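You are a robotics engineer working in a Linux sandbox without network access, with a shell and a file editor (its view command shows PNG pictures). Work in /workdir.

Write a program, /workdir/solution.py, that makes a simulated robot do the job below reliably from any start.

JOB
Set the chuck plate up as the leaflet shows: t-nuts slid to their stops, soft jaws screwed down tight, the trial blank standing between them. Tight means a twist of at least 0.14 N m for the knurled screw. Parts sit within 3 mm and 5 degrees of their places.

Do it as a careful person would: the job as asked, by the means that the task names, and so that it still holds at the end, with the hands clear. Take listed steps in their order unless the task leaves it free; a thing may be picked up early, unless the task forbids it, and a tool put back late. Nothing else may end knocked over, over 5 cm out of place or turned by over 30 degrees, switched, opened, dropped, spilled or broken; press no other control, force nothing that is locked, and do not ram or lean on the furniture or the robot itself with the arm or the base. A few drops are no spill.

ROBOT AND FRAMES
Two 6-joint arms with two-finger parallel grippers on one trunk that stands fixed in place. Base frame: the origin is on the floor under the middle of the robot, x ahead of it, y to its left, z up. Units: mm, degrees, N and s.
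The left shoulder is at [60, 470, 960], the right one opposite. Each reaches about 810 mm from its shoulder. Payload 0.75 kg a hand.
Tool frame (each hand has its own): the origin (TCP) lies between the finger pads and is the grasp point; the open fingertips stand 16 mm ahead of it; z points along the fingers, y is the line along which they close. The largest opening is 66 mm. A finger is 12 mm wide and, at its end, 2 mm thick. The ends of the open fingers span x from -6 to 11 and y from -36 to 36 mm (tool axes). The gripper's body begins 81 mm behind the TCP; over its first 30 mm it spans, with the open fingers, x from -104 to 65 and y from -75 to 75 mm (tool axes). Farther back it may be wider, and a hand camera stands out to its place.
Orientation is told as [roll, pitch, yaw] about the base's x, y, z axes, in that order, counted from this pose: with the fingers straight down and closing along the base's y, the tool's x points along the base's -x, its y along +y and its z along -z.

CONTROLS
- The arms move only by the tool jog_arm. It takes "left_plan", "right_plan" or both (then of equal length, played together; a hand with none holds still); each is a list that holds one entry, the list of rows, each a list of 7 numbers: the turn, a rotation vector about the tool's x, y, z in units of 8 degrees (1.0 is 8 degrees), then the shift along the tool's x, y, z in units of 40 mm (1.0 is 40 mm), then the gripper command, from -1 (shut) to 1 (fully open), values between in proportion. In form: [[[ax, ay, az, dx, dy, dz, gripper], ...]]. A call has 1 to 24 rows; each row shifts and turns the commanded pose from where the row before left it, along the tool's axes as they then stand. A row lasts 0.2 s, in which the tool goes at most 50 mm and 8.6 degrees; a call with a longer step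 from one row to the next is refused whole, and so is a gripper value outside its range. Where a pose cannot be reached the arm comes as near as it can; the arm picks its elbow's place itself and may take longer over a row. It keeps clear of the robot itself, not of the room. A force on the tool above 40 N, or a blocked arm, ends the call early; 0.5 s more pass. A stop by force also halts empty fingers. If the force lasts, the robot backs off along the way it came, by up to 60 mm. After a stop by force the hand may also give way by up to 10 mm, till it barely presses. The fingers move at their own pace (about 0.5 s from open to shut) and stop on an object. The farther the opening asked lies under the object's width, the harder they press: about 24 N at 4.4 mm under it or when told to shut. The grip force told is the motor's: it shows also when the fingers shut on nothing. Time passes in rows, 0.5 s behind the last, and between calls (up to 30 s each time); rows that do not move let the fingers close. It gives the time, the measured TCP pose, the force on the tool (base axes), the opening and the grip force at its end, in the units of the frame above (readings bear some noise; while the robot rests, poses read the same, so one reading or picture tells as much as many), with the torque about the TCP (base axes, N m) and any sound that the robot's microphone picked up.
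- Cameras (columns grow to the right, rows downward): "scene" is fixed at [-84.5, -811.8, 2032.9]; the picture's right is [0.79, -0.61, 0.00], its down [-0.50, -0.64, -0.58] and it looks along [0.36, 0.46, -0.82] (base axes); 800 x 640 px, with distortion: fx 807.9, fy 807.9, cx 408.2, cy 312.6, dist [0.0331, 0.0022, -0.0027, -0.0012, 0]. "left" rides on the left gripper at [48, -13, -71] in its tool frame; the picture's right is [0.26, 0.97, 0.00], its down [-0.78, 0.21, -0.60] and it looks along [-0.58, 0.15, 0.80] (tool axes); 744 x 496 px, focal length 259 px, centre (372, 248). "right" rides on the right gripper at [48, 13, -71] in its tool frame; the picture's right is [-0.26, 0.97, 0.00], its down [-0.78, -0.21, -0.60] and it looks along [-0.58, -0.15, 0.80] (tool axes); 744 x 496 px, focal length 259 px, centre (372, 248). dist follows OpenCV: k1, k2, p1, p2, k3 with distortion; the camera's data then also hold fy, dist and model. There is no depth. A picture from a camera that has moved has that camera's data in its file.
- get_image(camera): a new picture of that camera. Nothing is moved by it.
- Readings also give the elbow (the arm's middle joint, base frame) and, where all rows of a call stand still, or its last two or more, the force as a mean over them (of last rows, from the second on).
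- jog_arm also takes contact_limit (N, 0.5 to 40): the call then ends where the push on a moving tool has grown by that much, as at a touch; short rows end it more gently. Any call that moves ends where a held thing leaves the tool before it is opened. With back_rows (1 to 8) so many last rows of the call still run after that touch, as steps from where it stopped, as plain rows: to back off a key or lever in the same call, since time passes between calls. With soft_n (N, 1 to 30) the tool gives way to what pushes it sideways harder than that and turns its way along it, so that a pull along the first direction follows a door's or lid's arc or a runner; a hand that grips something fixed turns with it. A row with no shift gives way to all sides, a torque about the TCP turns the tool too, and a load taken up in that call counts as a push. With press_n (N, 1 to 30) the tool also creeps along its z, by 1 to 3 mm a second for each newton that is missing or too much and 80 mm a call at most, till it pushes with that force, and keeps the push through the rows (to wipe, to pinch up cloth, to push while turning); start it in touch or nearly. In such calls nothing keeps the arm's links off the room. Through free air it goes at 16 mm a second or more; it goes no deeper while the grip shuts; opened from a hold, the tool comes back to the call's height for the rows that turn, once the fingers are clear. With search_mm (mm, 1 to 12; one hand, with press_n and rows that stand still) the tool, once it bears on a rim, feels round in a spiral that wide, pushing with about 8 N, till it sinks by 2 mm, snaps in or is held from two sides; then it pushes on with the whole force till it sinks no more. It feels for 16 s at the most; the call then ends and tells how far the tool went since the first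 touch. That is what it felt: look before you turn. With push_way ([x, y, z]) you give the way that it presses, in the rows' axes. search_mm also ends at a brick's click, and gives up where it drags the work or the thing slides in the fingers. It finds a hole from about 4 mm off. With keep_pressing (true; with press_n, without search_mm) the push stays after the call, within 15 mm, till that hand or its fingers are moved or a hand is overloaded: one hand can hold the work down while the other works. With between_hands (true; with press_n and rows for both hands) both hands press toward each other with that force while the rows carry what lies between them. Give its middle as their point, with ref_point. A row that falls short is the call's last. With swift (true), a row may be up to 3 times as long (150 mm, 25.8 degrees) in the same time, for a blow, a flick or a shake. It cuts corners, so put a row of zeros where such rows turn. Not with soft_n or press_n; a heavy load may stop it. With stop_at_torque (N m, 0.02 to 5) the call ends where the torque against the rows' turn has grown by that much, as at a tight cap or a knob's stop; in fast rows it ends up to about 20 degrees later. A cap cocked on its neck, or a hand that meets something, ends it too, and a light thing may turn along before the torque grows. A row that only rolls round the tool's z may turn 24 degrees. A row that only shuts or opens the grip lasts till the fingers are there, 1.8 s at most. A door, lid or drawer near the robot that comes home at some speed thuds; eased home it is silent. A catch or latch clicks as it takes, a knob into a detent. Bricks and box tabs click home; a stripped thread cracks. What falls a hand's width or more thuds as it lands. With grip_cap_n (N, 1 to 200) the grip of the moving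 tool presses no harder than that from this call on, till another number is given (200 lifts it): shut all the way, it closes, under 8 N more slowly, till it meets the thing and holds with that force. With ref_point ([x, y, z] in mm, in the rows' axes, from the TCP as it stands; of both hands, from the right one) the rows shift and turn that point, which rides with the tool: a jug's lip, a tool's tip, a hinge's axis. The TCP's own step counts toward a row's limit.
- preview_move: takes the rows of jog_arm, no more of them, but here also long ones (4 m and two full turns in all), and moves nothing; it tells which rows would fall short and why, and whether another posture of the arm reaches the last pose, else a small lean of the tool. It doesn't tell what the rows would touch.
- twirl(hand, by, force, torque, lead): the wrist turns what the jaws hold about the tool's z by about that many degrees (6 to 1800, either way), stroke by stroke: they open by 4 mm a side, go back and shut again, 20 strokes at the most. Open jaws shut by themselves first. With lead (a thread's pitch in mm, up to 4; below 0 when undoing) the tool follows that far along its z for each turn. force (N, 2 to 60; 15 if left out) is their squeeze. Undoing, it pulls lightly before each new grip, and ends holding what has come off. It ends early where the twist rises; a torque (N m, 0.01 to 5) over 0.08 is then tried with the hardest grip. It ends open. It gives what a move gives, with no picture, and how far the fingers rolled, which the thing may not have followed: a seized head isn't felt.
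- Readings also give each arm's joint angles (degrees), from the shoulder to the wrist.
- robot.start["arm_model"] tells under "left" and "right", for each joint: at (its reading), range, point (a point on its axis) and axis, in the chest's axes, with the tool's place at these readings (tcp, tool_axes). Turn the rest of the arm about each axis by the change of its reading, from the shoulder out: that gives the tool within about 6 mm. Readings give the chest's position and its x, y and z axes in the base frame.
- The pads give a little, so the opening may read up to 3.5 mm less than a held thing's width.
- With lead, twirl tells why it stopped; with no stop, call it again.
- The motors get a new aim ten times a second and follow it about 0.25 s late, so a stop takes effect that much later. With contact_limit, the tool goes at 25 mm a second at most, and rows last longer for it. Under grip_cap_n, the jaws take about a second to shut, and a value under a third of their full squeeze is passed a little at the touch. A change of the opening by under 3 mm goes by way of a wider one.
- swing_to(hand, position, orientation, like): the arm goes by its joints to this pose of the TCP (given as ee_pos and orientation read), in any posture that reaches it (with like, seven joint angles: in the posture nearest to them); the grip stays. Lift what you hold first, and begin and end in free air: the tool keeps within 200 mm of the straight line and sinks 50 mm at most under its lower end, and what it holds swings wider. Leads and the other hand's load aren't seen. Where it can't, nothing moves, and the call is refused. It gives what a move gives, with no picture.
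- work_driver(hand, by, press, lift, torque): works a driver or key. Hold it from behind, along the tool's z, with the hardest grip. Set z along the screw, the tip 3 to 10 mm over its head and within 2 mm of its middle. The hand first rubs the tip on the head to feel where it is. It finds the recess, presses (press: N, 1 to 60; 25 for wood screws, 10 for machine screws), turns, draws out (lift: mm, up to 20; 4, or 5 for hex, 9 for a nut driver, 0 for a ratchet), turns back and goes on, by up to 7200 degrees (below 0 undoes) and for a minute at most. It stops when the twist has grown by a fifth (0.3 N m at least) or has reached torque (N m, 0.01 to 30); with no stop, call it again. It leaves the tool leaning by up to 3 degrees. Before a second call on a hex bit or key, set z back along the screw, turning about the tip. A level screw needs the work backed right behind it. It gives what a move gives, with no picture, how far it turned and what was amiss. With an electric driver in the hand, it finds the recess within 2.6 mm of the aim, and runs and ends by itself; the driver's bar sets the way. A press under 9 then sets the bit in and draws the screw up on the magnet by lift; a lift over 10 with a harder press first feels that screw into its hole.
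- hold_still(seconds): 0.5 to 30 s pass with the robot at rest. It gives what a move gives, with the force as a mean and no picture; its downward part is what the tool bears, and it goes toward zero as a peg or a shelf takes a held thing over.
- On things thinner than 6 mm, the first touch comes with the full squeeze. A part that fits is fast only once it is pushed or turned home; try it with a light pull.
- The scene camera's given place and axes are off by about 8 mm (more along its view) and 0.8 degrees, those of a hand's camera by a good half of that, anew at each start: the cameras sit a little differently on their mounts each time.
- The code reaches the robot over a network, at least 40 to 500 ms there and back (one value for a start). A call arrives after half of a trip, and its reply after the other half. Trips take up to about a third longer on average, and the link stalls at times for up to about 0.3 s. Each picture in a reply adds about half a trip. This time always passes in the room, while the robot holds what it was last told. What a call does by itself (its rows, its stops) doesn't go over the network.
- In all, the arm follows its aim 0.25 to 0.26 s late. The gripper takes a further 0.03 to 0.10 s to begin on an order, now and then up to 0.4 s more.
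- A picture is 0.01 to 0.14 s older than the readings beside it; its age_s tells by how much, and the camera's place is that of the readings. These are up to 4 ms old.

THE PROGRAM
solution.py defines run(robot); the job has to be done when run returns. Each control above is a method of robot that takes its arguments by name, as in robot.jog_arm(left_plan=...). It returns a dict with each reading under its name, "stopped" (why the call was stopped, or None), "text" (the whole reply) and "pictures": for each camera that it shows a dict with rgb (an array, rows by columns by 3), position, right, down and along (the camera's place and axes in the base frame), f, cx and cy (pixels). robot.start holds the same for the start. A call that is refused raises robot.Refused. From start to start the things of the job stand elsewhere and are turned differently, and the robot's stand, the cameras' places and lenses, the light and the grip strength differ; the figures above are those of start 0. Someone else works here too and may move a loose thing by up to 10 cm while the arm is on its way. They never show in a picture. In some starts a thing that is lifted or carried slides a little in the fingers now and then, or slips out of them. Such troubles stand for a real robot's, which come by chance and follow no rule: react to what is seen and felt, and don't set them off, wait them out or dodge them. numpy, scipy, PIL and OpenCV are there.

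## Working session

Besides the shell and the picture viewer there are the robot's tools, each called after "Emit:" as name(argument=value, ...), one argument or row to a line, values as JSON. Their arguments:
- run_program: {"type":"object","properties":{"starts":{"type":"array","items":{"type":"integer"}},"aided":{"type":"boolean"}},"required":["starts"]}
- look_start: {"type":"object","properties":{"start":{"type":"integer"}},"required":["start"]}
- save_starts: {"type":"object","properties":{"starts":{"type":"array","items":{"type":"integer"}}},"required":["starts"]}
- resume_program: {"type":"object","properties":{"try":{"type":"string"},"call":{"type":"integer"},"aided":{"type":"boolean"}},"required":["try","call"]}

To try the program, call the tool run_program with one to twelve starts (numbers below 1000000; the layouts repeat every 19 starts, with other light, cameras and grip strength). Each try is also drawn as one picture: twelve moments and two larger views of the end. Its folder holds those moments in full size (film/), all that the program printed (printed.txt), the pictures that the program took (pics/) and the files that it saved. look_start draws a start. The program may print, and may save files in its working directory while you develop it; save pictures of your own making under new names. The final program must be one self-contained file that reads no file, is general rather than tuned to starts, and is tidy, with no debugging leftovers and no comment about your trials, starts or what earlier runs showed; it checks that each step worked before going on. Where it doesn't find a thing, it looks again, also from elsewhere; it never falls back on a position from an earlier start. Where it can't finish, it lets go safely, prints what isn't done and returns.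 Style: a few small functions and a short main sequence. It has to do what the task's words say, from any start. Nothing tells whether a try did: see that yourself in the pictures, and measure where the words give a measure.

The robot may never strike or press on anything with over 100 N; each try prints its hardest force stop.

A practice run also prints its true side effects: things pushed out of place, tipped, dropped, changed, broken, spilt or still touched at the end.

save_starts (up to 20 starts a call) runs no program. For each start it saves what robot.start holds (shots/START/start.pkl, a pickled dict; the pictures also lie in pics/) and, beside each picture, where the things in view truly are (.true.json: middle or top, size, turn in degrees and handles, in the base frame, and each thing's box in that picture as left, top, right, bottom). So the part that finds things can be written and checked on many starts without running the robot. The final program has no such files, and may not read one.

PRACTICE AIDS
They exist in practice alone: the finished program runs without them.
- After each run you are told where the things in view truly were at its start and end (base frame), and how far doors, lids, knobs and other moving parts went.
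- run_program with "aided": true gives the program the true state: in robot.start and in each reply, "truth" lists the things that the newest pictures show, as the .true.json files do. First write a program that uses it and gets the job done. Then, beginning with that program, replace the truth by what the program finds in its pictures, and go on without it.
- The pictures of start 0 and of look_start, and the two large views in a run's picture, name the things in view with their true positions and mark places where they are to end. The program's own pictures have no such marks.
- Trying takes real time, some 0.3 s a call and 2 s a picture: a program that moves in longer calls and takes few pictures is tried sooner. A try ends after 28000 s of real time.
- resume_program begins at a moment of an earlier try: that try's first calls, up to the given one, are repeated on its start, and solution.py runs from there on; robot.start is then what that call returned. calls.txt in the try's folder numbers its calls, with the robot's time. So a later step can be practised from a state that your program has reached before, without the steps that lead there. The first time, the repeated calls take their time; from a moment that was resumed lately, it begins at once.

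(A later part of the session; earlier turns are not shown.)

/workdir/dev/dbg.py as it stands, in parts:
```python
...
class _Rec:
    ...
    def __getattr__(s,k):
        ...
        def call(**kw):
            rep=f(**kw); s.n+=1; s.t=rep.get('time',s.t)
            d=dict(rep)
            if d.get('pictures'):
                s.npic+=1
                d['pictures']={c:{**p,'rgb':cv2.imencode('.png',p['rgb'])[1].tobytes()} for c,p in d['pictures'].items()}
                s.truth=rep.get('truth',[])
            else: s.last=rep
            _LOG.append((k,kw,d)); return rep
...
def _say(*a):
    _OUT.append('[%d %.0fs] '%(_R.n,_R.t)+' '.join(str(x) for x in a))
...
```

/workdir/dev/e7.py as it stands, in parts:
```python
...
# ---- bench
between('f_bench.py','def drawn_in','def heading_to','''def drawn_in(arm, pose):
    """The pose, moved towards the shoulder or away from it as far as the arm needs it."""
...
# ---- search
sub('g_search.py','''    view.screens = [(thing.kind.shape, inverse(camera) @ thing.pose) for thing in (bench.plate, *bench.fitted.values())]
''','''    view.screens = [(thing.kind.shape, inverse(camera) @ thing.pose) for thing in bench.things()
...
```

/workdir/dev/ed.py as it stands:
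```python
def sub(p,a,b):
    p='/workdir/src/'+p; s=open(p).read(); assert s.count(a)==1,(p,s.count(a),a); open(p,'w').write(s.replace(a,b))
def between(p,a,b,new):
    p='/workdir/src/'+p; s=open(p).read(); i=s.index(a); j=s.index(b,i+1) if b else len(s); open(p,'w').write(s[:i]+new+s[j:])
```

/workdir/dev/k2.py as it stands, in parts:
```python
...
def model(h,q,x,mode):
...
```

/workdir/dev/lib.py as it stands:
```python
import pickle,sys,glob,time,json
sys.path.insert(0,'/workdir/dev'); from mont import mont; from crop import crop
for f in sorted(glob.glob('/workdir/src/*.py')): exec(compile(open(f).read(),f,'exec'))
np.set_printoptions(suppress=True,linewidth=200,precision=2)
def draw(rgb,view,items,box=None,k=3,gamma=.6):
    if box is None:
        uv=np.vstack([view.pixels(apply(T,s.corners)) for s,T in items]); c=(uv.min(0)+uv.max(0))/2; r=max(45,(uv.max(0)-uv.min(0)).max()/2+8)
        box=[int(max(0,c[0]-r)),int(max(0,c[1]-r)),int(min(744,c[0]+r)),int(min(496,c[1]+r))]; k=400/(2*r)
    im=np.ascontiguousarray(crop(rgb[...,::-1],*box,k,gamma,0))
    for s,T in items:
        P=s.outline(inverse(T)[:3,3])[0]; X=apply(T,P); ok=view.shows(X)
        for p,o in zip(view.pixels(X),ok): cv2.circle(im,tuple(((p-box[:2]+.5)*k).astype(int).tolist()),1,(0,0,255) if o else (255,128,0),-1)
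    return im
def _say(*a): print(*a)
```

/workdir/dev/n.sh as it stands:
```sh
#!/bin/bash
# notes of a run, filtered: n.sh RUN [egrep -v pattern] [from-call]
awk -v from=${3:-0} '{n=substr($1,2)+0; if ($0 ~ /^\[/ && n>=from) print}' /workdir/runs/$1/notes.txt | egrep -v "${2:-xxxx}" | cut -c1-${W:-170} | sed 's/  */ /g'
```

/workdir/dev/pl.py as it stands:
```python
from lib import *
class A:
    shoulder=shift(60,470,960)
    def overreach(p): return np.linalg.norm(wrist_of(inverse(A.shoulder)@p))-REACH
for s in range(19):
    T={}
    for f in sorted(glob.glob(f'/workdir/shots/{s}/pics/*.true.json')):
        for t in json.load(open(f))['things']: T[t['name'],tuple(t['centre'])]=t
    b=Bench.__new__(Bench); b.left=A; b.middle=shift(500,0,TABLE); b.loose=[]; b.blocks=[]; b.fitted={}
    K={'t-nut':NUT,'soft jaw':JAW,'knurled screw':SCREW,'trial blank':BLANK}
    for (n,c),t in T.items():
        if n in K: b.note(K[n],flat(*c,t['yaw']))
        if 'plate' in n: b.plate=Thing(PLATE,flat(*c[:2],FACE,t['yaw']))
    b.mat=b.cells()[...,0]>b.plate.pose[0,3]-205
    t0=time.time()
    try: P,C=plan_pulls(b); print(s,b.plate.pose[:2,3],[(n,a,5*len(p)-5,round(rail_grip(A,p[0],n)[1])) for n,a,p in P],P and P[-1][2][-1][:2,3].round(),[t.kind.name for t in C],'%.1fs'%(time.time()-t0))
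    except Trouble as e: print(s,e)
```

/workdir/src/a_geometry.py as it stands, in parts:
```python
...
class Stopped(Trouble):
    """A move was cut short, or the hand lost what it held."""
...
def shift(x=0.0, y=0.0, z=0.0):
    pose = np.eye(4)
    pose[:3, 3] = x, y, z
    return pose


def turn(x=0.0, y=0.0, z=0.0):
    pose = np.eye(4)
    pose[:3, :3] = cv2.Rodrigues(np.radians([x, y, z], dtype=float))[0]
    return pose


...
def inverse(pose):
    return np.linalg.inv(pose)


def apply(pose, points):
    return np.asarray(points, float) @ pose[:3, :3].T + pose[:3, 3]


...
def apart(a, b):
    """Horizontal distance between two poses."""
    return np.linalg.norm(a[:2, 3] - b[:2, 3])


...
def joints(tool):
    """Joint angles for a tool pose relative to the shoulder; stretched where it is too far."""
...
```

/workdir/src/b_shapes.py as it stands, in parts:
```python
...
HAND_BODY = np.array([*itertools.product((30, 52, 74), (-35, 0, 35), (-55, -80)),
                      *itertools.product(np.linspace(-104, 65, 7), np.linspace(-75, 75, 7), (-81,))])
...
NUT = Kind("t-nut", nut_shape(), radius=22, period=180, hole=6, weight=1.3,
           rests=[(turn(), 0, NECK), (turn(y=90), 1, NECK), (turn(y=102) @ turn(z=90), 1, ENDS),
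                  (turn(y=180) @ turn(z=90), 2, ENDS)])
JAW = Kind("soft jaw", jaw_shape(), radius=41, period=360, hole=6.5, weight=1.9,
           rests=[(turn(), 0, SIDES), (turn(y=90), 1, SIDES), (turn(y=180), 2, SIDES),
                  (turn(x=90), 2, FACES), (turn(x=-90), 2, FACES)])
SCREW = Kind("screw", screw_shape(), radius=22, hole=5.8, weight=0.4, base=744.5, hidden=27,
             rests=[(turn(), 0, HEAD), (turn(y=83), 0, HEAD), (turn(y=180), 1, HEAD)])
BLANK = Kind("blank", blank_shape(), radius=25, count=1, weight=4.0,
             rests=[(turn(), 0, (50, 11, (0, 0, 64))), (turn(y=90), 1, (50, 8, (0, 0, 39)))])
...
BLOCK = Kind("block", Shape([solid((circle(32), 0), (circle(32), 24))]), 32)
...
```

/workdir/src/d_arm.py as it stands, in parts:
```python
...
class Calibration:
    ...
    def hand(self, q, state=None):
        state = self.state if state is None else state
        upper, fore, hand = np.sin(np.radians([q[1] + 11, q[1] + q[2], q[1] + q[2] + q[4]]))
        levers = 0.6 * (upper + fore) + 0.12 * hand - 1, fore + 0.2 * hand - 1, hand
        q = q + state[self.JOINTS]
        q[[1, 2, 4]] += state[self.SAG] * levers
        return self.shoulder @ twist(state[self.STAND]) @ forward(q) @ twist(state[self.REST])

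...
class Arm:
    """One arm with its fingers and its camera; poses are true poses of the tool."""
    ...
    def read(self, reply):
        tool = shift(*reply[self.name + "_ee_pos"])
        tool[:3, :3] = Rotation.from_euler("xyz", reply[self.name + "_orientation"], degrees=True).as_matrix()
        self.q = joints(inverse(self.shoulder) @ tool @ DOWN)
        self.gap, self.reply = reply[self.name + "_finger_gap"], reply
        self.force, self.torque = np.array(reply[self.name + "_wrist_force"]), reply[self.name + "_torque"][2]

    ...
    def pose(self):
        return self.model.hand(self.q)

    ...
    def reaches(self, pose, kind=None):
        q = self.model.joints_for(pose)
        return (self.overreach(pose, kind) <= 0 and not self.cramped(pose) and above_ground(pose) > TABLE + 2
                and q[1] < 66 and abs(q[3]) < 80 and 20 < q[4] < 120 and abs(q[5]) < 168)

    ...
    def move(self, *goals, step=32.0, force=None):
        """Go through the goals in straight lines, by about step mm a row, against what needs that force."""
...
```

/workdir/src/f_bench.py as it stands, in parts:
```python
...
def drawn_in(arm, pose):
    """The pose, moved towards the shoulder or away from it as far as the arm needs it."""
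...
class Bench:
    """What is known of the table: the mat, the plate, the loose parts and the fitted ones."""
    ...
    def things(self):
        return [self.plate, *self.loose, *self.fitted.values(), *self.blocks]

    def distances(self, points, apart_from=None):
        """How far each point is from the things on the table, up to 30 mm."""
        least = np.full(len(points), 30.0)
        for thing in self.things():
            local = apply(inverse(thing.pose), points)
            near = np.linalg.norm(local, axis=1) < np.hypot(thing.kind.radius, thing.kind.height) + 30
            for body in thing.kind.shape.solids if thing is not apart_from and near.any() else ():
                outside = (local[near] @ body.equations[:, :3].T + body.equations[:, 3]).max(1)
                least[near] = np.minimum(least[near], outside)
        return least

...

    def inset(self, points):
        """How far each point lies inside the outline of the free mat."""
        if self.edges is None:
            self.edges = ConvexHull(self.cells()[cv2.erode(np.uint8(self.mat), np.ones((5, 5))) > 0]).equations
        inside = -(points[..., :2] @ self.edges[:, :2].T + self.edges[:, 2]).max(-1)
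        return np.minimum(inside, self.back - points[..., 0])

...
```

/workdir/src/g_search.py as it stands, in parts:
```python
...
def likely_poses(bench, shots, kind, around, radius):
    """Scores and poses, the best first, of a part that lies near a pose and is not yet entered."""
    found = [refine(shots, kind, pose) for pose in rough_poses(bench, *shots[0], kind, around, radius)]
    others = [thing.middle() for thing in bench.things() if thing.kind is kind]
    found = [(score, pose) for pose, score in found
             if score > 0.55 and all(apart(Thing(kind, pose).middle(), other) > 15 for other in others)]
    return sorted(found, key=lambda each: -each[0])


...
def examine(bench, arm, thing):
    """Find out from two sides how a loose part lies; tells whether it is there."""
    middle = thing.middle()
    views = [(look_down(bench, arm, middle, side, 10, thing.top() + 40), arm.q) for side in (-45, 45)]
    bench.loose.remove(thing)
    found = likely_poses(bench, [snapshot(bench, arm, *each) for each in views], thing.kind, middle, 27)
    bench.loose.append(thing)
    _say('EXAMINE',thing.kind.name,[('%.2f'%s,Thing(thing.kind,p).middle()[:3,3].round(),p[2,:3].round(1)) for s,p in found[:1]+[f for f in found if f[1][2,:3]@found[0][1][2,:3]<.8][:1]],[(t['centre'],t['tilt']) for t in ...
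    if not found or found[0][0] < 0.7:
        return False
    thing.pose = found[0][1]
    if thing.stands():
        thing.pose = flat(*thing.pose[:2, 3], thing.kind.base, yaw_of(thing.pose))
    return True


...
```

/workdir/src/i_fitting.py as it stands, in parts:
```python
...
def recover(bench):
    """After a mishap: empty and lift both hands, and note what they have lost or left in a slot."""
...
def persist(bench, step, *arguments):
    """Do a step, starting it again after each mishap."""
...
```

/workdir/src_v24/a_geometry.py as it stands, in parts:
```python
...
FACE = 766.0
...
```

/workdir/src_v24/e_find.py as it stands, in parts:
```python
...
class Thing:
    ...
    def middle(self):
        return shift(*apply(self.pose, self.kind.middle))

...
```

```bash
cd /workdir/dev; python3 - <<'E'
from ed import *
between('f_bench.py','    def distances(','    def inset','''    def distances(self, points, things=None):
        """How far each point is from the things on the table, or from the given ones, up to 30 mm."""
        least = np.full(len(points), 30.0)
        for thing in self.things() if things is None else things:
            local = apply(inverse(thing.pose), points)
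            near = np.linalg.norm(local, axis=1) < np.hypot(thing.kind.radius, thing.kind.height) + 30
            for body in thing.kind.shape.solids if near.any() else ():
                outside = (local[near] @ body.equations[:, :3].T + body.equations[:, 3]).max(1)
                least[near] = np.minimum(least[near], outside)
        return least

    def room(self, points, apart_from=None):
        return self.distances(points, [thing for thing in self.things() if thing is not apart_from]).min()

''')
between('g_search.py','    others = [thing.middle() for thing in bench.things()','    return sorted(found','''    others = [thing for thing in bench.things() if thing.kind is kind or thing in bench.loose]
    found = [(score, pose) for pose, score in found
             if score > 0.55 and bench.distances(apply(pose, (kind.shape.corners + kind.middle) / 2), others).min() > 1]
''')
sub('g_search.py','found[0][0] < 0.7:','found[0][0] < 0.65:')
E
cat > drop.py <<'E'

# ======== practice: the hand lets a part go ========
import random as _rnd
_send=Arm.send; _carry=carry; _D={'armed':None}
def _letgo(self):
    t=self.thing; _D['armed']=None; p=self.pose@self.hold
    _say('LETGO',t.kind.name,p[:3,3],'r %.0f'%apart(p,_B.plate.pose))
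    self.opening=min(self.gap+8,66); self.thing=None
    _send(self,[self.aim]*3); self.opening=0
    if _D.get('back') is not None: self.opening=min(self.gap,66); self.move(shift(z=30)@self.pose); self.move(shift(z=30)@_D.pop('back')); self.opening=0
    _send(self,[self.aim]*3); self.thing=t
    raise Stopped('let go')
def _drop_send(self, aims, **o):
    t=self.thing
    if t is not None and self.opening==0 and _D['armed']=='plate' and self.name=='left' and len(aims)>4:
        for k,a in enumerate(aims):
            p=self.model.hand(joints(a))@self.hold
            if apart(p,_B.plate.pose)<_D['r'] and apply(p,t.kind.shape.corners)[:,2].min()>FACE+5:
                _send(self,aims[:k+1],**o); _letgo(self)
    return _send(self,aims,**o)
Arm.send=_drop_send
def carry(bench,arm,goal):
    if _D['armed']=='tilt' and arm.name=='left':
        p=shift(z=60 if arm.thing.kind is SCREW else 40)@arm.pose; arm.move(drawn_in(arm,p))
        for th in bench.things():
            if th.kind is BLOCK and apart(th.pose,p)<70: p=shift(-70)@p
        p=drawn_in(arm,p); arm.move(p)
        for _ in range(200):
            a=_rng.uniform(0,6.3); q=p@turn(50*np.cos(a),50*np.sin(a))
            if arm.reaches(q) and bench.room(apply(q,HAND_BODY))>10: arm.move(q); _D['back']=p; break
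        _letgo(arm)
    _carry(bench,arm,goal)
def tighten(bench,number): pass
def run(robot):
    global _B,_rng,PATIENCE
    _rng=_rnd.Random(int(sum(robot.start['right_ee_pos'])*10)+_SEED); _B=bench=Bench(robot)
    persist(bench,take_stock)
    for part in _PARTS:
        _D.update(armed=_rng.choice(['plate','tilt']),r=_rng.uniform(80,135)); PATIENCE=bench.left.reply['time']+480; _say('=====',part[0].name,_D)
        try: persist(bench,set_part,*part); _say('DONE',part[0].name)
        except (Trouble,OutOfTime) as e: _say('FAILED',part[0].name,e); bench.lost.clear(); recover(bench); bench.lost.clear()
_SEED=0; _PARTS=[(NUT,0),(JAW,0),(SCREW,0),(BLANK,0)]
E
sed -i 's/    persist(bench,take_stock)/    persist(bench,take_stock); persist(bench,bring_plate_near)/' drop.py
python3 - <<'E'
s=open('/workdir/dev/dbg.py').read()
if '_T0' not in s:
    s=s.replace("            rep=f(**kw);","            if _time.time()-_T0>_WALL: raise RuntimeError('wall clock')\n            rep=f(**kw);").replace("_OUT=[]","_OUT=[]; _T0=_time.time(); _WALL=45*60")
    open('/workdir/dev/dbg.py','w').write(s)
E
python3 t9.py | cut -c1-200 | head -4; python3 pl.py 2>&1 | tail -22 | cut -c1-160; ./mk.sh dev/drop.py
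```

```text
[('0.88', [309.0, 41.0, 758.0], [-0.0, 1.0, 0.0]), ('0.84', [309.0, 41.0, 758.0], [-0.0, -1.0, -0.0]), ('0.63', [310.0, 41.0, 756.0], [0.0, 0.0, -1.0]), ('0.57', [301.0, 47.0, 774.0], [-1.0, -0.0, -0.
[('0.76', [309.0, 41.0, 756.0], [-0.1, 1.0, -0.0]), ('0.62', [309.0, 41.0, 756.0], [-0.0, 0.0, -1.0]), ('0.56', [308.0, 41.0, 755.0], [0.0, -1.0, -0.0])] 8.451231241226196
[('0.74', [309.0, 41.0, 757.0], [-0.0, 1.0, -0.0]), ('0.61', [309.0, 41.0, 756.0], [-0.0, 0.0, -1.0]), ('0.56', [309.0, 41.0, 756.0], [-0.0, -1.0, -0.0])] 9.266845941543579
[-inf, -inf]
Traceback (most recent call last):
  File "/workdir/dev/pl.py", line 16, in <module>
    try: P,C=plan_pulls(b); print(s,b.plate.pose[:2,3],[(n,a,5*len(p)-5,round(rail_grip(A,p[0],n)[1])) for n,a,p in P],P and P[-1][2][-1][:2,3].round(),[t.kind.
             ~~~~~~~~~~^^^
  File "/workdir/src/h_plate.py", line 123, in plan_pulls
    for more, number, aside, poses in pulls_from(bench, plate):
                                      ~~~~~~~~~~^^^^^^^^^^^^^^
  File "/workdir/src/h_plate.py", line 96, in pulls_from
    inside = bench.inset(after[:2, 3])
  File "/workdir/src/f_bench.py", line 63, in inset
    if self.edges is None:
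       ^^^^^^^^^^
AttributeError: 'Bench' object has no attribute 'edges'
```

```bash
cd /workdir/dev; sed -i '1a Bench.edges=None; Bench.back=np.inf' pl.py; timeout 250 python3 pl.py 2>&1 | tail -22 | cut -c1-150
```

```text
0 [555.  20.] [(2, 0, 55, 14), (0, 0, 45, 0), (2, 0, 25, 0), (2, 0, 35, 0)] [432. 123.] ['t-nut'] 1.2s
1 [536. 123.] [(2, 0, 85, 0)] [473. 181.] ['t-nut'] 0.8s
2 [458.  85.] [(2, 0, 55, 0)] [414. 119.] [] 0.7s
3 [447. 160.] [] [] [] 0.0s
4 [492.  -9.] [(1, 17, 75, 6), (2, 0, 75, 0)] [384.  89.] [] 1.3s
5 [453.  91.] [(1, 0, 45, 0)] [417. 118.] [] 0.6s
6 [503.  58.] [(0, 0, 105, 6)] [418. 121.] ['t-nut'] 1.3s
7 [455.  70.] [(2, 0, 55, 0)] [412. 105.] [] 1.1s
8 [555.  70.] [(2, 0, 75, 7), (0, 0, 55, 0)] [454. 151.] [] 1.8s
9 [555. 170.] [(2, 0, 75, 0)] [486. 202.] ['t-nut'] 1.9s
10 [510.  33.] [(2, 0, 75, 6), (1, 0, 45, 0)] [425. 118.] [] 1.0s
11 [455.  20.] [(2, 0, 55, 0), (0, 0, 45, 0)] [389.  95.] [] 0.9s
12 [455.  70.] [(2, 0, 55, 0)] [412. 105.] [] 0.9s
13 [461. 103.] [(1, 17, 45, 0)] [419. 119.] [] 1.1s
14 [541. 147.] [(1, 0, 75, 0)] [483. 196.] [] 0.9s
15 [505.  70.] [(2, 0, 45, 0), (0, 0, 45, 0)] [438. 130.] ['t-nut'] 0.9s
16 [441. 106.] [] [] [] 0.0s
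17 [405.  20.] [(2, 17, 65, 0)] [349.  54.] ['t-nut'] 1.0s
18 [555. 120.] [(2, 0, 45, 0), (2, 17, 55, 0)] [462. 156.] ['t-nut'] 1.4s
```

Emit:
run_program(
  starts=[11,6,12,13],
  aided=true,
)

```text
start 11: the program ran to its end; ended at 1304 s after 636 calls; force stops 0; side effects: none; picture: runs/025_start11/film.png
truly, at the start (base frame, mm): bare chuck plate middle [455.0, 20.0, 761.0], turned 180.0 degrees; t-nut middle [346.0, 367.0, 754.0], turned -22.0 degrees; soft jaw middle [373.0, -185.0, 757.0], turned -143.0 degrees; t-nut middle [274.0, 269.0, 754.0], turned -2.0 degrees; soft jaw middle [346.0, -270.0, 757.0], turned 155.0 degrees; t-nut middle [349.0, 263.0, 754.0], turned -135.0 degrees; soft jaw middle [488.0, -369.0, 757.0], turned -153.0 degrees; trial blank middle [532.0, -213.0, 777.0], turned 59.0 degrees; knurled screw middle [450.0, 367.0, 765.0], turned -54.0 degrees; knurled screw middle [479.0, 327.0, 765.0], turned -54.0 degrees; knurled screw middle [509.0, 287.0, 765.0], turned -54.0 degrees; screw holder middle [479.0, 327.0, 751.0], turned -54.0 degrees
truly, at the end (base frame, mm): bare chuck plate middle [391.0, 93.0, 761.0], turned -176.0 degrees; t-nut middle [420.0, 152.0, 780.0], turned -116.0 degrees; soft jaw middle [571.0, 109.0, 757.0], turned 102.0 degrees; t-nut middle [270.0, 303.0, 754.0], turned 56.0 degrees; soft jaw middle [259.0, -34.0, 757.0], turned 162.0 degrees; t-nut middle [349.0, 263.0, 754.0], turned -135.0 degrees; soft jaw middle [488.0, -369.0, 757.0], turned -153.0 degrees; trial blank middle [391.0, 93.0, 819.0], turned 34.0 degrees; knurled screw middle [450.0, 367.0, 765.0], turned -54.0 degrees; knurled screw middle [479.0, 327.0, 765.0], turned -54.0 degrees; knurled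 screw middle [509.0, 287.0, 765.0], turned -54.0 degrees; screw holder middle [479.0, 327.0, 751.0], turned -54.0 degrees; leaflet middle [709.0, 55.0, 873.0], turned -90.0 degrees

start 6: the program ran to its end; ended at 1059 s after 539 calls; force stops 0; side effects: none; picture: runs/025_start6/film.png
truly, at the start (base frame, mm): bare chuck plate middle [503.0, 58.0, 761.0], turned 37.0 degrees; t-nut middle [360.0, 427.0, 754.0], turned 145.0 degrees; soft jaw middle [377.0, -136.0, 757.0], turned -169.0 degrees; t-nut middle [439.0, 241.0, 754.0], turned 26.0 degrees; soft jaw middle [402.0, -232.0, 757.0], turned -179.0 degrees; t-nut middle [357.0, 268.0, 754.0], turned -10.0 degrees; soft jaw middle [512.0, -232.0, 757.0], turned 161.0 degrees; trial blank middle [494.0, -150.0, 777.0], turned -161.0 degrees; knurled screw middle [503.0, 412.0, 765.0], turned -120.0 degrees; knurled screw middle [478.0, 368.0, 765.0], turned -120.0 degrees; knurled screw middle [453.0, 325.0, 765.0], turned -120.0 degrees; screw holder middle [478.0, 368.0, 751.0], turned -120.0 degrees
truly, at the end (base frame, mm): bare chuck plate middle [396.0, 104.0, 761.0], turned 98.0 degrees; t-nut middle [360.0, 427.0, 754.0], turned 145.0 degrees; soft jaw middle [388.0, 164.0, 799.0], turned 98.0 degrees; t-nut middle [439.0, 241.0, 754.0], turned 26.0 degrees; soft jaw middle [402.0, -232.0, 757.0], turned -179.0 degrees; soft jaw middle [512.0, -232.0, 757.0], turned 161.0 degrees; trial blank middle [355.0, -61.0, 765.0], turned 170.0 degrees; knurled screw middle [503.0, 412.0, 765.0], turned -120.0 degrees; knurled screw middle [387.0, 170.0, 814.0], turned 118.0 degrees; knurled screw middle [453.0, 325.0, 765.0], turned -120.0 degrees; screw holder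 middle [478.0, 368.0, 751.0], turned -120.0 degrees; leaflet middle [792.0, 136.0, 873.0], turned -97.0 degrees

start 12: the program ran to its end; ended at 1211 s after 563 calls; force stops 0; side effects: none; picture: runs/025_start12/film.png
truly, at the start (base frame, mm): bare chuck plate middle [455.0, 70.0, 761.0], turned 180.0 degrees; t-nut middle [323.0, 448.0, 754.0], turned 106.0 degrees; soft jaw middle [462.0, -175.0, 757.0], turned -19.0 degrees; t-nut middle [273.0, 285.0, 754.0], turned -23.0 degrees; soft jaw middle [438.0, -96.0, 757.0], turned 166.0 degrees; t-nut middle [420.0, 307.0, 754.0], turned 105.0 degrees; soft jaw middle [299.0, -258.0, 757.0], turned -149.0 degrees; trial blank middle [586.0, -164.0, 777.0], turned -114.0 degrees; knurled screw middle [482.0, 390.0, 765.0], turned -63.0 degrees; knurled screw middle [505.0, 345.0, 765.0], turned -63.0 degrees; knurled screw middle [527.0, 300.0, 765.0], turned -63.0 degrees; screw holder middle [505.0, 345.0, 751.0], turned -63.0 degrees
truly, at the end (base frame, mm): bare chuck plate middle [410.0, 109.0, 761.0], turned -151.0 degrees; t-nut middle [323.0, 448.0, 754.0], turned 106.0 degrees; soft jaw middle [412.0, 170.0, 799.0], turned 89.0 degrees; t-nut middle [411.0, 175.0, 780.0], turned -91.0 degrees; soft jaw middle [420.0, 507.0, 775.0], turned -150.0 degrees; t-nut middle [420.0, 308.0, 754.0], turned 105.0 degrees; soft jaw middle [299.0, -258.0, 757.0], turned -149.0 degrees; trial blank middle [410.0, 109.0, 819.0], turned 173.0 degrees; knurled screw middle [482.0, 390.0, 765.0], turned -63.0 degrees; knurled screw middle [396.0, 227.0, 748.0], turned 69.0 degrees; knurled screw middle [527.0, 300.0, 765.0], turned -63.0 degrees; screw holder middle [505.0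, 345.0, 751.0], turned -63.0 degrees; leaflet middle [760.0, 82.0, 873.0], turned -95.0 degrees

start 13: the program ran to its end; ended at 1057 s after 472 calls; force stops 0; side effects: none; picture: runs/025_start13/film.png
truly, at the start (base frame, mm): bare chuck plate middle [461.0, 103.0, 761.0], turned -42.0 degrees; t-nut middle [338.0, 447.0, 754.0], turned -15.0 degrees; soft jaw middle [398.0, -103.0, 757.0], turned 169.0 degrees; t-nut middle [317.0, 385.0, 754.0], turned -17.0 degrees; soft jaw middle [400.0, -170.0, 757.0], turned 178.0 degrees; t-nut middle [374.0, 386.0, 754.0], turned -103.0 degrees; soft jaw middle [472.0, -272.0, 757.0], turned 147.0 degrees; trial blank middle [490.0, -107.0, 777.0], turned -69.0 degrees; knurled screw middle [513.0, 400.0, 765.0], turned -117.0 degrees; knurled screw middle [490.0, 356.0, 765.0], turned -117.0 degrees; knurled screw middle [468.0, 311.0, 765.0], turned -117.0 degrees; screw holder middle [490.0, 356.0, 751.0], turned -117.0 degrees
truly, at the end (base frame, mm): bare chuck plate middle [425.0, 121.0, 761.0], turned -22.0 degrees; soft jaw middle [482.0, 98.0, 799.0], turned -22.0 degrees; t-nut middle [376.0, 278.0, 754.0], turned -171.0 degrees; soft jaw middle [400.0, -170.0, 757.0], turned 178.0 degrees; t-nut middle [374.0, 386.0, 754.0], turned -103.0 degrees; soft jaw middle [472.0, -272.0, 757.0], turned 147.0 degrees; trial blank middle [427.0, 124.0, 819.0], turned 158.0 degrees; knurled screw middle [512.0, 401.0, 765.0], turned -117.0 degrees; knurled screw middle [419.0, 322.0, 760.0], turned -114.0 degrees; knurled screw middle [467.0, 311.0, 765.0], turned -117.0 degrees; screw holder middle [490.0, 356.0, 751.0], turned -117.0 degrees; leaflet middle [763.0, 184.0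, 873.0], turned -87.0 degrees
```

```bash
cd /workdir; cp -r src src_v25; cat dev/drop.py > src_v25/z_drop.txt; cd dev; for s in 11 12; do echo "#### $s"; W=230 ./n.sh 025_start$s 'track|hold|feed|pull |nudge|\] (block|screw|t-nut|soft jaw|blank|plate) |INSPECT|lined|PLAN|rail|found' | sed 's/array//g'; done
```

```text
#### 11
[108 166s] ===== t-nut {'armed': 'tilt', 'r': 110.57228747939119}
[117 177s] at grip [ 0.44 0.19 0.2 -0.02 0.12 0.26]
[118 178s] gap 17.6 18
[122 184s] LETGO t-nut [351.98 336.03 789.39] r 254
[126 191s] TROUBLE let go
[126 191s] DROPPED t-nut [348.68 361.51 809.9 ]
[139 205s] at grip [-0.18 0.37 -0.46 -0.13 0.04 0.11]
[140 206s] gap 17.6 18
[164 239s] FIT t-nut 0
[168 243s] DONE t-nut
[168 243s] ===== soft jaw {'armed': 'plate', 'r': 121.2620132373446}
[184 264s] at grip [ 0.06 -0.12 -0.4 0.17 -0.17 -0.14]
[185 265s] gap 34.8 35
[189 270s] spot [300.1 -66.63 740. ] [0. 0. 1.] [0. 0. 1.] 0
[191 273s] down [-1.72 -2.05 -0.74]
[206 297s] at grip [ 0.36 0.04 -0.4 -0.02 -0.02 -0.03]
[207 298s] gap 34.6 35
[211 310s] LETGO soft jaw [444.24 187.69 809.69] r 115
[213 313s] TROUBLE let go
[213 313s] DROPPED soft jaw [445.24 186.76 810.9 ]
[221 323s] HUNT 0.77 [555.37 183.6 756.89] [ 0. 0.02 -1. ]
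[225 340s] EXAMINE soft jaw [('0.88', ([556., 185., 756.]), ([ 0., -0., -1.])), ('0.78', ([556., 185., 756.]), ([0., 0., 1.]))] [([556.0, 194.0, 757.0], 180)]
[229 353s] EXAMINE soft jaw [('0.87', ([556., 185., 756.]), ([ 0., -0., -1.])), ('0.77', ([556., 185., 756.]), ([0., 0., 1.]))] [([556.0, 194.0, 757.0], 180)]
[229 353s] SHOVE [555.57 184.56 755.98] [ 0.17 -0.98 0. ]
[241 381s] EXAMINE soft jaw [('0.87', ([562., 143., 756.]), ([ 0., -0., -1.]))] [([562.0, 152.0, 757.0], 180)]
[241 381s] SHOVE [562.17 143. 755.51] [ 0.17 -0.98 0. ]
[253 409s] EXAMINE soft jaw [('0.88', ([570., 99., 756.]), ([ 0., -0., -1.])), ('0.61', ([570., 99., 755.]), ([-0., 0., 1.]))] [([571.0, 109.0, 757.0], 180)]
[253 409s] TROUBLE the soft jaw lies where the fingers cannot get at it
[259 422s] HUNT 0.89 [569.69 99.3 756.97] [ 0.01 0. -1. ]
[263 436s] EXAMINE soft jaw [('0.88', ([571., 99., 755.]), ([ 0., -0., -1.])), ('0.61', ([570., 99., 755.]), ([-0., 0., 1.]))] [([571.0, 109.0, 757.0], 180)]
[263 436s] TROUBLE the soft jaw lies where the fingers cannot get at it
[269 450s] HUNT 0.89 [569.9 99.18 757.01] [ 0.01 0. -1. ]
[273 465s] EXAMINE soft jaw [('0.88', ([571., 99., 755.]), ([ 0., -0., -1.])), ('0.60', ([570., 99., 755.]), ([-0., 0., 1.]))] [([571.0, 109.0, 757.0], 180)]
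[273 465s] TROUBLE the soft jaw lies where the fingers cannot get at it
[279 478s] HUNT 0.90 [569.62 99.31 757.1 ] [ 0.01 0. -1. ]
[283 494s] EXAMINE soft jaw [('0.88', ([570., 99., 755.]), ([ 0., -0., -1.])), ('0.58', ([570., 99., 755.]), ([-0., 0., 1.]))] [([571.0, 109.0, 757.0], 180)]
[283 494s] TROUBLE the soft jaw lies where the fingers cannot get at it
[289 508s] HUNT 0.89 [569.71 99.29 756.97] [ 0.01 0. -1. ]
[293 524s] EXAMINE soft jaw [('0.89', ([570., 99., 755.]), ([ 0., -0., -1.])), ('0.59', ([570., 99., 755.]), ([-0., 0., 1.]))] [([571.0, 109.0, 757.0], 180)]
[293 524s] TROUBLE the soft jaw lies where the fingers cannot get at it
[299 538s] HUNT 0.89 [569.91 99.28 757.12] [ 0.01 0. -1. ]
[303 553s] EXAMINE soft jaw [('0.89', ([571., 99., 755.]), ([ 0., -0., -1.])), ('0.61', ([571., 99., 755.]), ([-0., 0., 1.]))] [([571.0, 109.0, 757.0], 180)]
[303 553s] TROUBLE the soft jaw lies where the fingers cannot get at it
[309 568s] HUNT 0.90 [569.81 99.22 757.03] [ 0.01 0. -1. ]
[313 583s] EXAMINE soft jaw [('0.88', ([571., 99., 755.]), ([ 0., -0., -1.])), ('0.60', ([571., 99., 755.]), ([-0., 0., 1.]))] [([571.0, 109.0, 757.0], 180)]
[313 583s] TROUBLE the soft jaw lies where the fingers cannot get at it
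[319 598s] HUNT 0.90 [570.02 99.49 757.1 ] [ 0.01 0. -1. ]
[323 613s] EXAMINE soft jaw [('0.88', ([570., 99., 755.]), ([ 0., -0., -1.])), ('0.60', ([570., 99., 755.]), ([-0., 0., 1.]))] [([571.0, 109.0, 757.0], 180)]
[323 613s] TROUBLE the soft jaw lies where the fingers cannot get at it
[329 627s] HUNT 0.89 [569.72 99.42 757.09] [ 0.01 0. -1. ]
[333 642s] EXAMINE soft jaw [('0.88', ([570., 99., 755.]), ([ 0., -0., -1.])), ('0.58', ([570., 99., 755.]), ([-0., 0., 1.]))] [([571.0, 109.0, 757.0], 180)]
[333 642s] TROUBLE the soft jaw lies where the fingers cannot get at it
[339 656s] HUNT 0.89 [569.8 99.34 757.06] [ 0.01 0. -1. ]
[343 672s] EXAMINE soft jaw [('0.88', ([571., 99., 755.]), ([ 0., -0., -1.])), ('0.59', ([571., 99., 755.]), ([-0., 0., 1.]))] [([571.0, 109.0, 757.0], 180)]
[343 672s] TROUBLE the soft jaw lies where the fingers cannot get at it
[349 686s] HUNT 0.90 [569.48 99.35 757.01] [ 0.01 0. -1. ]
[353 701s] EXAMINE soft jaw [('0.88', ([571., 99., 755.]), ([ 0., -0., -1.])), ('0.61', ([571., 99., 755.]), ([-0., 0., 1.]))] [([571.0, 109.0, 757.0], 180)]
[353 701s] TROUBLE the soft jaw lies where the fingers cannot get at it
[353 701s] FAILED soft jaw the soft jaw lies where the fingers cannot get at it
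[355 712s] ===== screw {'armed': 'plate', 'r': 131.2841320320323}
[367 728s] at grip [-0.3 0.43 -0.49 0.05 0.01 0.02]
[368 729s] gap 34.8 35
[372 734s] spot [299.79 -61.91 740. ] [0. 0. 1.] [0. 0. 1.] 3
[374 737s] down [-0.09 0.96 -0.89]
[390 759s] at grip [-0.09 0.3 1.94 0.15 -0.02 -0.08]
[391 760s] gap 34.8 35
[394 764s] LETGO soft jaw [318.33 -8.27 793.88] r 119
[396 767s] TROUBLE let go
[396 767s] DROPPED soft jaw [319.46 -8.58 797.91]
[406 779s] HUNT 0.86 [257.69 -39.62 756.47] [ 0. 0.01 -1. ]
[410 796s] EXAMINE soft jaw [('0.83', ([258., -40., 756.]), ([-0., 0., -1.])), ('0.76', ([258., -40., 756.]), ([-0., -0., 1.]))] [([260.0, -34.0, 757.0], 180)]
[422 848s] EXAMINE soft jaw [('0.76', ([257., -42., 756.]), ([0., 0., 1.]))] [([260.0, -34.0, 757.0], 180)]
[431 871s] HUNT 0.92 [258.97 -42.41 755.85] [-0.08 -0.12 -0.99]
[435 885s] EXAMINE soft jaw [('0.84', ([259., -40., 756.]), ([-0., 0., -1.])), ('0.73', ([259., -40., 756.]), ([-0., -0., 1.]))] [([260.0, -34.0, 757.0], 180)]
[441 912s] TROUBLE the soft jaw lies where the fingers cannot get at it
[445 924s] HUNT 0.92 [258.52 -42.5 755.7 ] [-0.08 -0.13 -0.99]
[449 938s] EXAMINE soft jaw [('0.80', ([259., -40., 757.]), ([-0.1, 0. , -1. ])), ('0.76', ([258., -40., 756.]), ([-0., -0., 1.]))] [([260.0, -34.0, 757.0], 180)]
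[455 966s] TROUBLE the soft jaw lies where the fingers cannot get at it
[459 979s] HUNT 0.92 [259.02 -42.54 755.78] [-0.09 -0.13 -0.99]
[463 993s] EXAMINE soft jaw [('0.83', ([259., -40., 756.]), ([-0., 0., -1.])), ('0.72', ([259., -40., 756.]), ([-0., -0., 1.]))] [([260.0, -34.0, 757.0], 180)]
[469 1020s] SHOVE [259.16 -40.15 755.86] [ 0.5 -0.87 0. ]
[473 1033s] TROUBLE the left arm: left hand out of reach, approached as far as the arm can
[480 1041s] SHOVE [259.16 -40.15 755.86] [ 0.5 -0.87 0. ]
[484 1048s] TROUBLE the left arm: left hand out of reach, approached as far as the arm can
[491 1056s] SHOVE [259.16 -40.15 755.86] [ 0.5 -0.87 0. ]
[495 1063s] TROUBLE the left arm: left hand out of reach, approached as far as the arm can
[502 1071s] SHOVE [259.16 -40.15 755.86] [ 0.5 -0.87 0. ]
[506 1078s] TROUBLE the left arm: left hand out of reach, approached as far as the arm can
[513 1086s] SHOVE [259.16 -40.15 755.86] [ 0.5 -0.87 0. ]
[517 1094s] TROUBLE the left arm: left hand out of reach, approached as far as the arm can
[524 1102s] SHOVE [259.16 -40.15 755.86] [ 0.5 -0.87 0. ]
[528 1109s] TROUBLE the left arm: left hand out of reach, approached as far as the arm can
[535 1117s] SHOVE [259.16 -40.15 755.86] [ 0.5 -0.87 0. ]
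[539 1124s] TROUBLE the left arm: left hand out of reach, approached as far as the arm can
[546 1132s] SHOVE [259.16 -40.15 755.86] [ 0.5 -0.87 0. ]
[550 1139s] TROUBLE the left arm: left hand out of reach, approached as far as the arm can
[557 1147s] SHOVE [259.16 -40.15 755.86] [ 0.5 -0.87 0. ]
[561 1154s] TROUBLE the left arm: left hand out of reach, approached as far as the arm can
[561 1154s] FAILED screw the left arm: left hand out of reach, approached as far as the arm can
[564 1158s] ===== blank {'armed': 'plate', 'r': 83.67389078907398}
[573 1175s] at grip [-0.44 0.12 -0.07 0.05 0.03 -0.12]
[574 1176s] gap 49.4 50
[578 1211s] spot [340. -52. 740.] [0. 0. 1.] [0. 0. 1.] 0
[580 1214s] down [-0.31 -2.19 -0.97]
[595 1242s] at grip [-0.24 -0.1 -0.95 0.17 -0.07 0.06]
[596 1243s] gap 49.4 50
[599 1247s] LETGO blank [383.13 27.24 794.17] r 59
[601 1250s] TROUBLE let go
[605 1260s] spot [328. 332. 740.] [0. 0. 1.] [0. 0. 1.] 0
[607 1265s] down [ 6.66 -6.17 8.62]
[618 1280s] at grip [-0.29 0.41 0.87 -0.06 -0.12 -0.12]
[619 1281s] gap 49.4 50
[632 1300s] FIT blank 0
[636 1304s] DONE blank
#### 12
[84 158s] ===== t-nut {'armed': 'plate', 'r': 99.41520248366612}
[97 176s] at grip [-0.52 -0.6 -0.36 -0.13 -0. -0.05]
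[98 178s] gap 17.5 18
[101 184s] LETGO t-nut [365.05 196.61 793.07] r 99
[103 187s] TROUBLE let go
[103 187s] DROPPED t-nut [366.18 195.99 794.37]
[109 195s] HUNT 0.80 [366.14 196.91 779.24] [ 0. -0. 1.]
[113 211s] EXAMINE t-nut [('0.83', ([366., 197., 779.]), ([ 0., -0., 1.])), ('0.61', ([367., 198., 780.]), ([ 0.1, 0. , -1. ]))] [([363.0, 196.0, 780.0], 0)]
[117 223s] EXAMINE t-nut [('0.86', ([366., 197., 779.]), ([ 0., -0., 1.])), ('0.62', ([367., 198., 780.]), ([ 0.1, 0.1, -1. ]))] [([363.0, 196.0, 780.0], 0)]
[124 239s] at grip [-0.15 0.29 -0.33 0.1 -0.08 0.06]
[125 240s] gap 17.5 18
[145 271s] FIT t-nut 0
[149 277s] DONE t-nut
[149 277s] ===== soft jaw {'armed': 'plate', 'r': 102.42991895834442}
[160 297s] at grip [-0.46 -0.21 0.21 0.09 -0. 0.08]
[161 298s] gap 34.8 35
[165 304s] spot [311.43 -50.9 740. ] [0. 0. 1.] [0. 0. 1.] 0
[167 308s] down [-0.13 -0.47 -0.39]
[183 335s] at grip [-1.54 -1.37 -5.58 0.55 -0.21 0.09]
[184 336s] gap 34.8 35
[188 347s] LETGO soft jaw [413.94 217.07 808.27] r 107
[190 351s] TROUBLE let go
[190 351s] DROPPED soft jaw [415.09 215.76 809.67]
[198 362s] HUNT 0.79 [369.7 305.91 758.29] [-0.03 -1. 0. ]
[202 381s] EXAMINE soft jaw [('0.80', ([369., 306., 758.]), ([-0., -1., -0.])), ('0.73', ([372., 299., 758.]), ([ 0., 1., -0.]))] [([367.0, 306.0, 757.0], 90)]
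[206 398s] EXAMINE soft jaw [('0.81', ([369., 306., 758.]), ([-0., -1., -0.])), ('0.73', ([370., 306., 758.]), ([-0., 1., 0.]))] [([367.0, 306.0, 757.0], 90)]
[215 420s] at grip [-0.37 0.57 0.41 0.11 -0.09 -0.26]
[216 422s] gap 31.8 34
[219 428s] spot [410.44 501.49 757.15] [ 0. -1. 0.] [ 0. -1. 0.] 7
[221 432s] down [-0.04 1.4 0.23]
[230 447s] EXAMINE soft jaw [('0.72', ([423., 513., 757.]), ([-0., -1., -0.])), ('0.68', ([423., 513., 758.]), ([-0., 1., -0.]))] [([421.0, 513.0, 757.0], 90)]
[240 472s] at grip [ 0.55 -0.32 0.41 0.03 0.08 0.28]
[241 474s] gap 32.2 34
[244 481s] spot [408.2 516.75 769.5 ] [-1. 0. 0.] [-0.99 -0.14 0. ] 1
[246 485s] down [ 0.34 -1.1 0.24]
[255 503s] EXAMINE soft jaw [('0.59', ([423., 506., 774.]), ([-1., 0., -0.]))] [([420.0, 507.0, 775.0], 90)]
[257 511s] HUNT 0.71 [423.22 506.94 773.51] [-1. -0.03 -0. ]
[261 526s] EXAMINE soft jaw [('0.61', ([423., 506., 774.]), ([-1., 0., -0.]))] [([420.0, 507.0, 775.0], 90)]
[263 533s] HUNT 0.73 [423.6 507.72 774.29] [-1. -0.04 -0. ]
[267 551s] EXAMINE soft jaw [('0.59', ([423., 506., 774.]), ([-1., 0., -0.]))] [([420.0, 507.0, 775.0], 90)]
[271 573s] HUNT 0.68 [424.37 508.63 774.96] [-0.99 -0.12 0.01]
[275 588s] EXAMINE soft jaw [('0.60', ([423., 506., 773.]), ([-1., 0., -0.]))] [([420.0, 507.0, 775.0], 90)]
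[284 608s] at grip [ 0.49 -0.17 -0.07 -0.06 -0. -0.11]
[285 610s] gap 34.8 35
[289 615s] spot [320.46 -53.49 740. ] [0. 0. 1.] [0. 0. 1.] 0
[291 620s] down [0.62 1.4 0.21]
[309 649s] at grip [ 0.99 0.58 1.61 -0.21 0.04 0.12]
[310 650s] gap 34.8 35
[328 681s] FIT soft jaw 0
[332 686s] DONE soft jaw
[332 686s] ===== screw {'armed': 'tilt', 'r': 89.06733695771919}
[342 706s] at grip [-0.18 -0.61 0.56 0.23 0.31 -0.14]
[343 707s] gap 17.2 19
[347 715s] LETGO screw [348.29 369.14 822.92] r 268
[351 722s] TROUBLE let go
[351 722s] DROPPED screw [369.41 345.06 836.04]
[358 736s] HUNT 0.77 [399.06 227.65 748.13] [-0.99 -0. 0.17]
[362 751s] EXAMINE screw [('0.73', ([400., 229., 743.]), ([-1. , -0. , 0.1]))] [([396.0, 227.0, 748.0], 83)]
[362 751s] TROUBLE the screw lies where the fingers cannot get at it
[368 764s] HUNT 0.78 [399.13 227.6 748.36] [-0.99 0. 0.12]
[372 778s] EXAMINE screw [('0.74', ([400., 228., 745.]), ([-1. , -0. , 0.1]))] [([396.0, 227.0, 748.0], 83)]
[372 778s] TROUBLE the screw lies where the fingers cannot get at it
[378 792s] HUNT 0.81 [399.15 227.5 748.03] [-0.99 -0. 0.13]
[382 805s] EXAMINE screw [('0.76', ([400., 229., 742.]), ([-1. , -0. , 0.1]))] [([396.0, 227.0, 748.0], 83)]
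[382 805s] TROUBLE the screw lies where the fingers cannot get at it
[388 819s] HUNT 0.82 [399.1 227.74 748.03] [-0.99 0. 0.14]
[392 833s] EXAMINE screw [('0.73', ([400., 228., 745.]), ([-1. , -0. , 0.1]))] [([396.0, 227.0, 748.0], 83)]
[392 833s] TROUBLE the screw lies where the fingers cannot get at it
[398 847s] HUNT 0.84 [399.24 227.76 747.97] [-0.99 -0. 0.13]
[402 860s] EXAMINE screw [('0.70', ([400., 229., 746.]), ([-1. , -0. , 0.1]))] [([396.0, 227.0, 748.0], 83)]
[402 860s] TROUBLE the screw lies where the fingers cannot get at it
[408 874s] HUNT 0.76 [399.13 227.57 748.08] [-0.99 0. 0.13]
[412 887s] EXAMINE screw [('0.78', ([400., 228., 745.]), ([-1. , 0. , 0.2]))] [([396.0, 227.0, 748.0], 83)]
[412 887s] TROUBLE the screw lies where the fingers cannot get at it
[418 901s] HUNT 0.84 [399.12 227.34 748. ] [-0.99 0. 0.13]
[422 915s] EXAMINE screw [('0.75', ([400., 229., 744.]), ([-1. , -0. , 0.1]))] [([396.0, 227.0, 748.0], 83)]
[422 915s] TROUBLE the screw lies where the fingers cannot get at it
[428 928s] HUNT 0.79 [399.24 227.55 747.95] [-0.99 -0. 0.13]
[432 942s] EXAMINE screw [('0.74', ([400., 229., 743.]), ([-1. , -0. , 0.1]))] [([396.0, 227.0, 748.0], 83)]
[432 942s] TROUBLE the screw lies where the fingers cannot get at it
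[438 954s] HUNT 0.79 [399.17 227.41 748.26] [-0.99 -0. 0.11]
[442 968s] EXAMINE screw [('0.76', ([401., 229., 743.]), ([-1. , -0. , 0.1]))] [([396.0, 227.0, 748.0], 83)]
[442 968s] TROUBLE the screw lies where the fingers cannot get at it
[448 981s] HUNT 0.82 [399.07 227.49 747.98] [-0.99 0. 0.15]
[452 995s] EXAMINE screw [('0.81', ([399., 228., 747.]), ([-1. , -0. , 0.1]))] [([396.0, 227.0, 748.0], 83)]
[452 995s] TROUBLE the screw lies where the fingers cannot get at it
[458 1008s] HUNT 0.79 [398.92 227.57 747.84] [-0.99 -0. 0.13]
[462 1022s] EXAMINE screw [('0.68', ([400., 229., 746.]), ([-1. , -0. , 0.1]))] [([396.0, 227.0, 748.0], 83)]
[462 1022s] TROUBLE the screw lies where the fingers cannot get at it
[462 1022s] FAILED screw the screw lies where the fingers cannot get at it
[464 1032s] ===== blank {'armed': 'plate', 'r': 91.18635992961865}
[472 1052s] at grip [-0.68 -0.1 -0.59 0.18 0.05 -0.03]
[473 1054s] gap 49.5 50
[477 1062s] spot [292. -28. 740.] [0. 0. 1.] [0. 0. 1.] 0
[479 1066s] down [-1.28 0.15 -0.48]
[494 1096s] at grip [ 1.67 1.16 -1.14 0.02 0.47 -0.04]
[495 1097s] gap 49.5 50
[498 1102s] LETGO blank [355.01 44.41 793.5 ] r 88
[500 1106s] TROUBLE let go
[500 1106s] DROPPED blank [355.01 44.88 793. ]
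[520 1138s] at grip [ 0.39 0.3 0.09 -0.01 -0.15 -0.32]
[521 1140s] gap 49.5 50
[525 1146s] spot [292. -28. 740.] [0. 0. 1.] [0. 0. 1.] 0
[527 1150s] down [-0.14 0.28 -0.69]
[542 1179s] at grip [ 0.48 -0.26 -0.32 -0.06 0.26 0.2 ]
[543 1181s] gap 49.5 50
[559 1206s] FIT blank 0
[563 1210s] DONE blank
```

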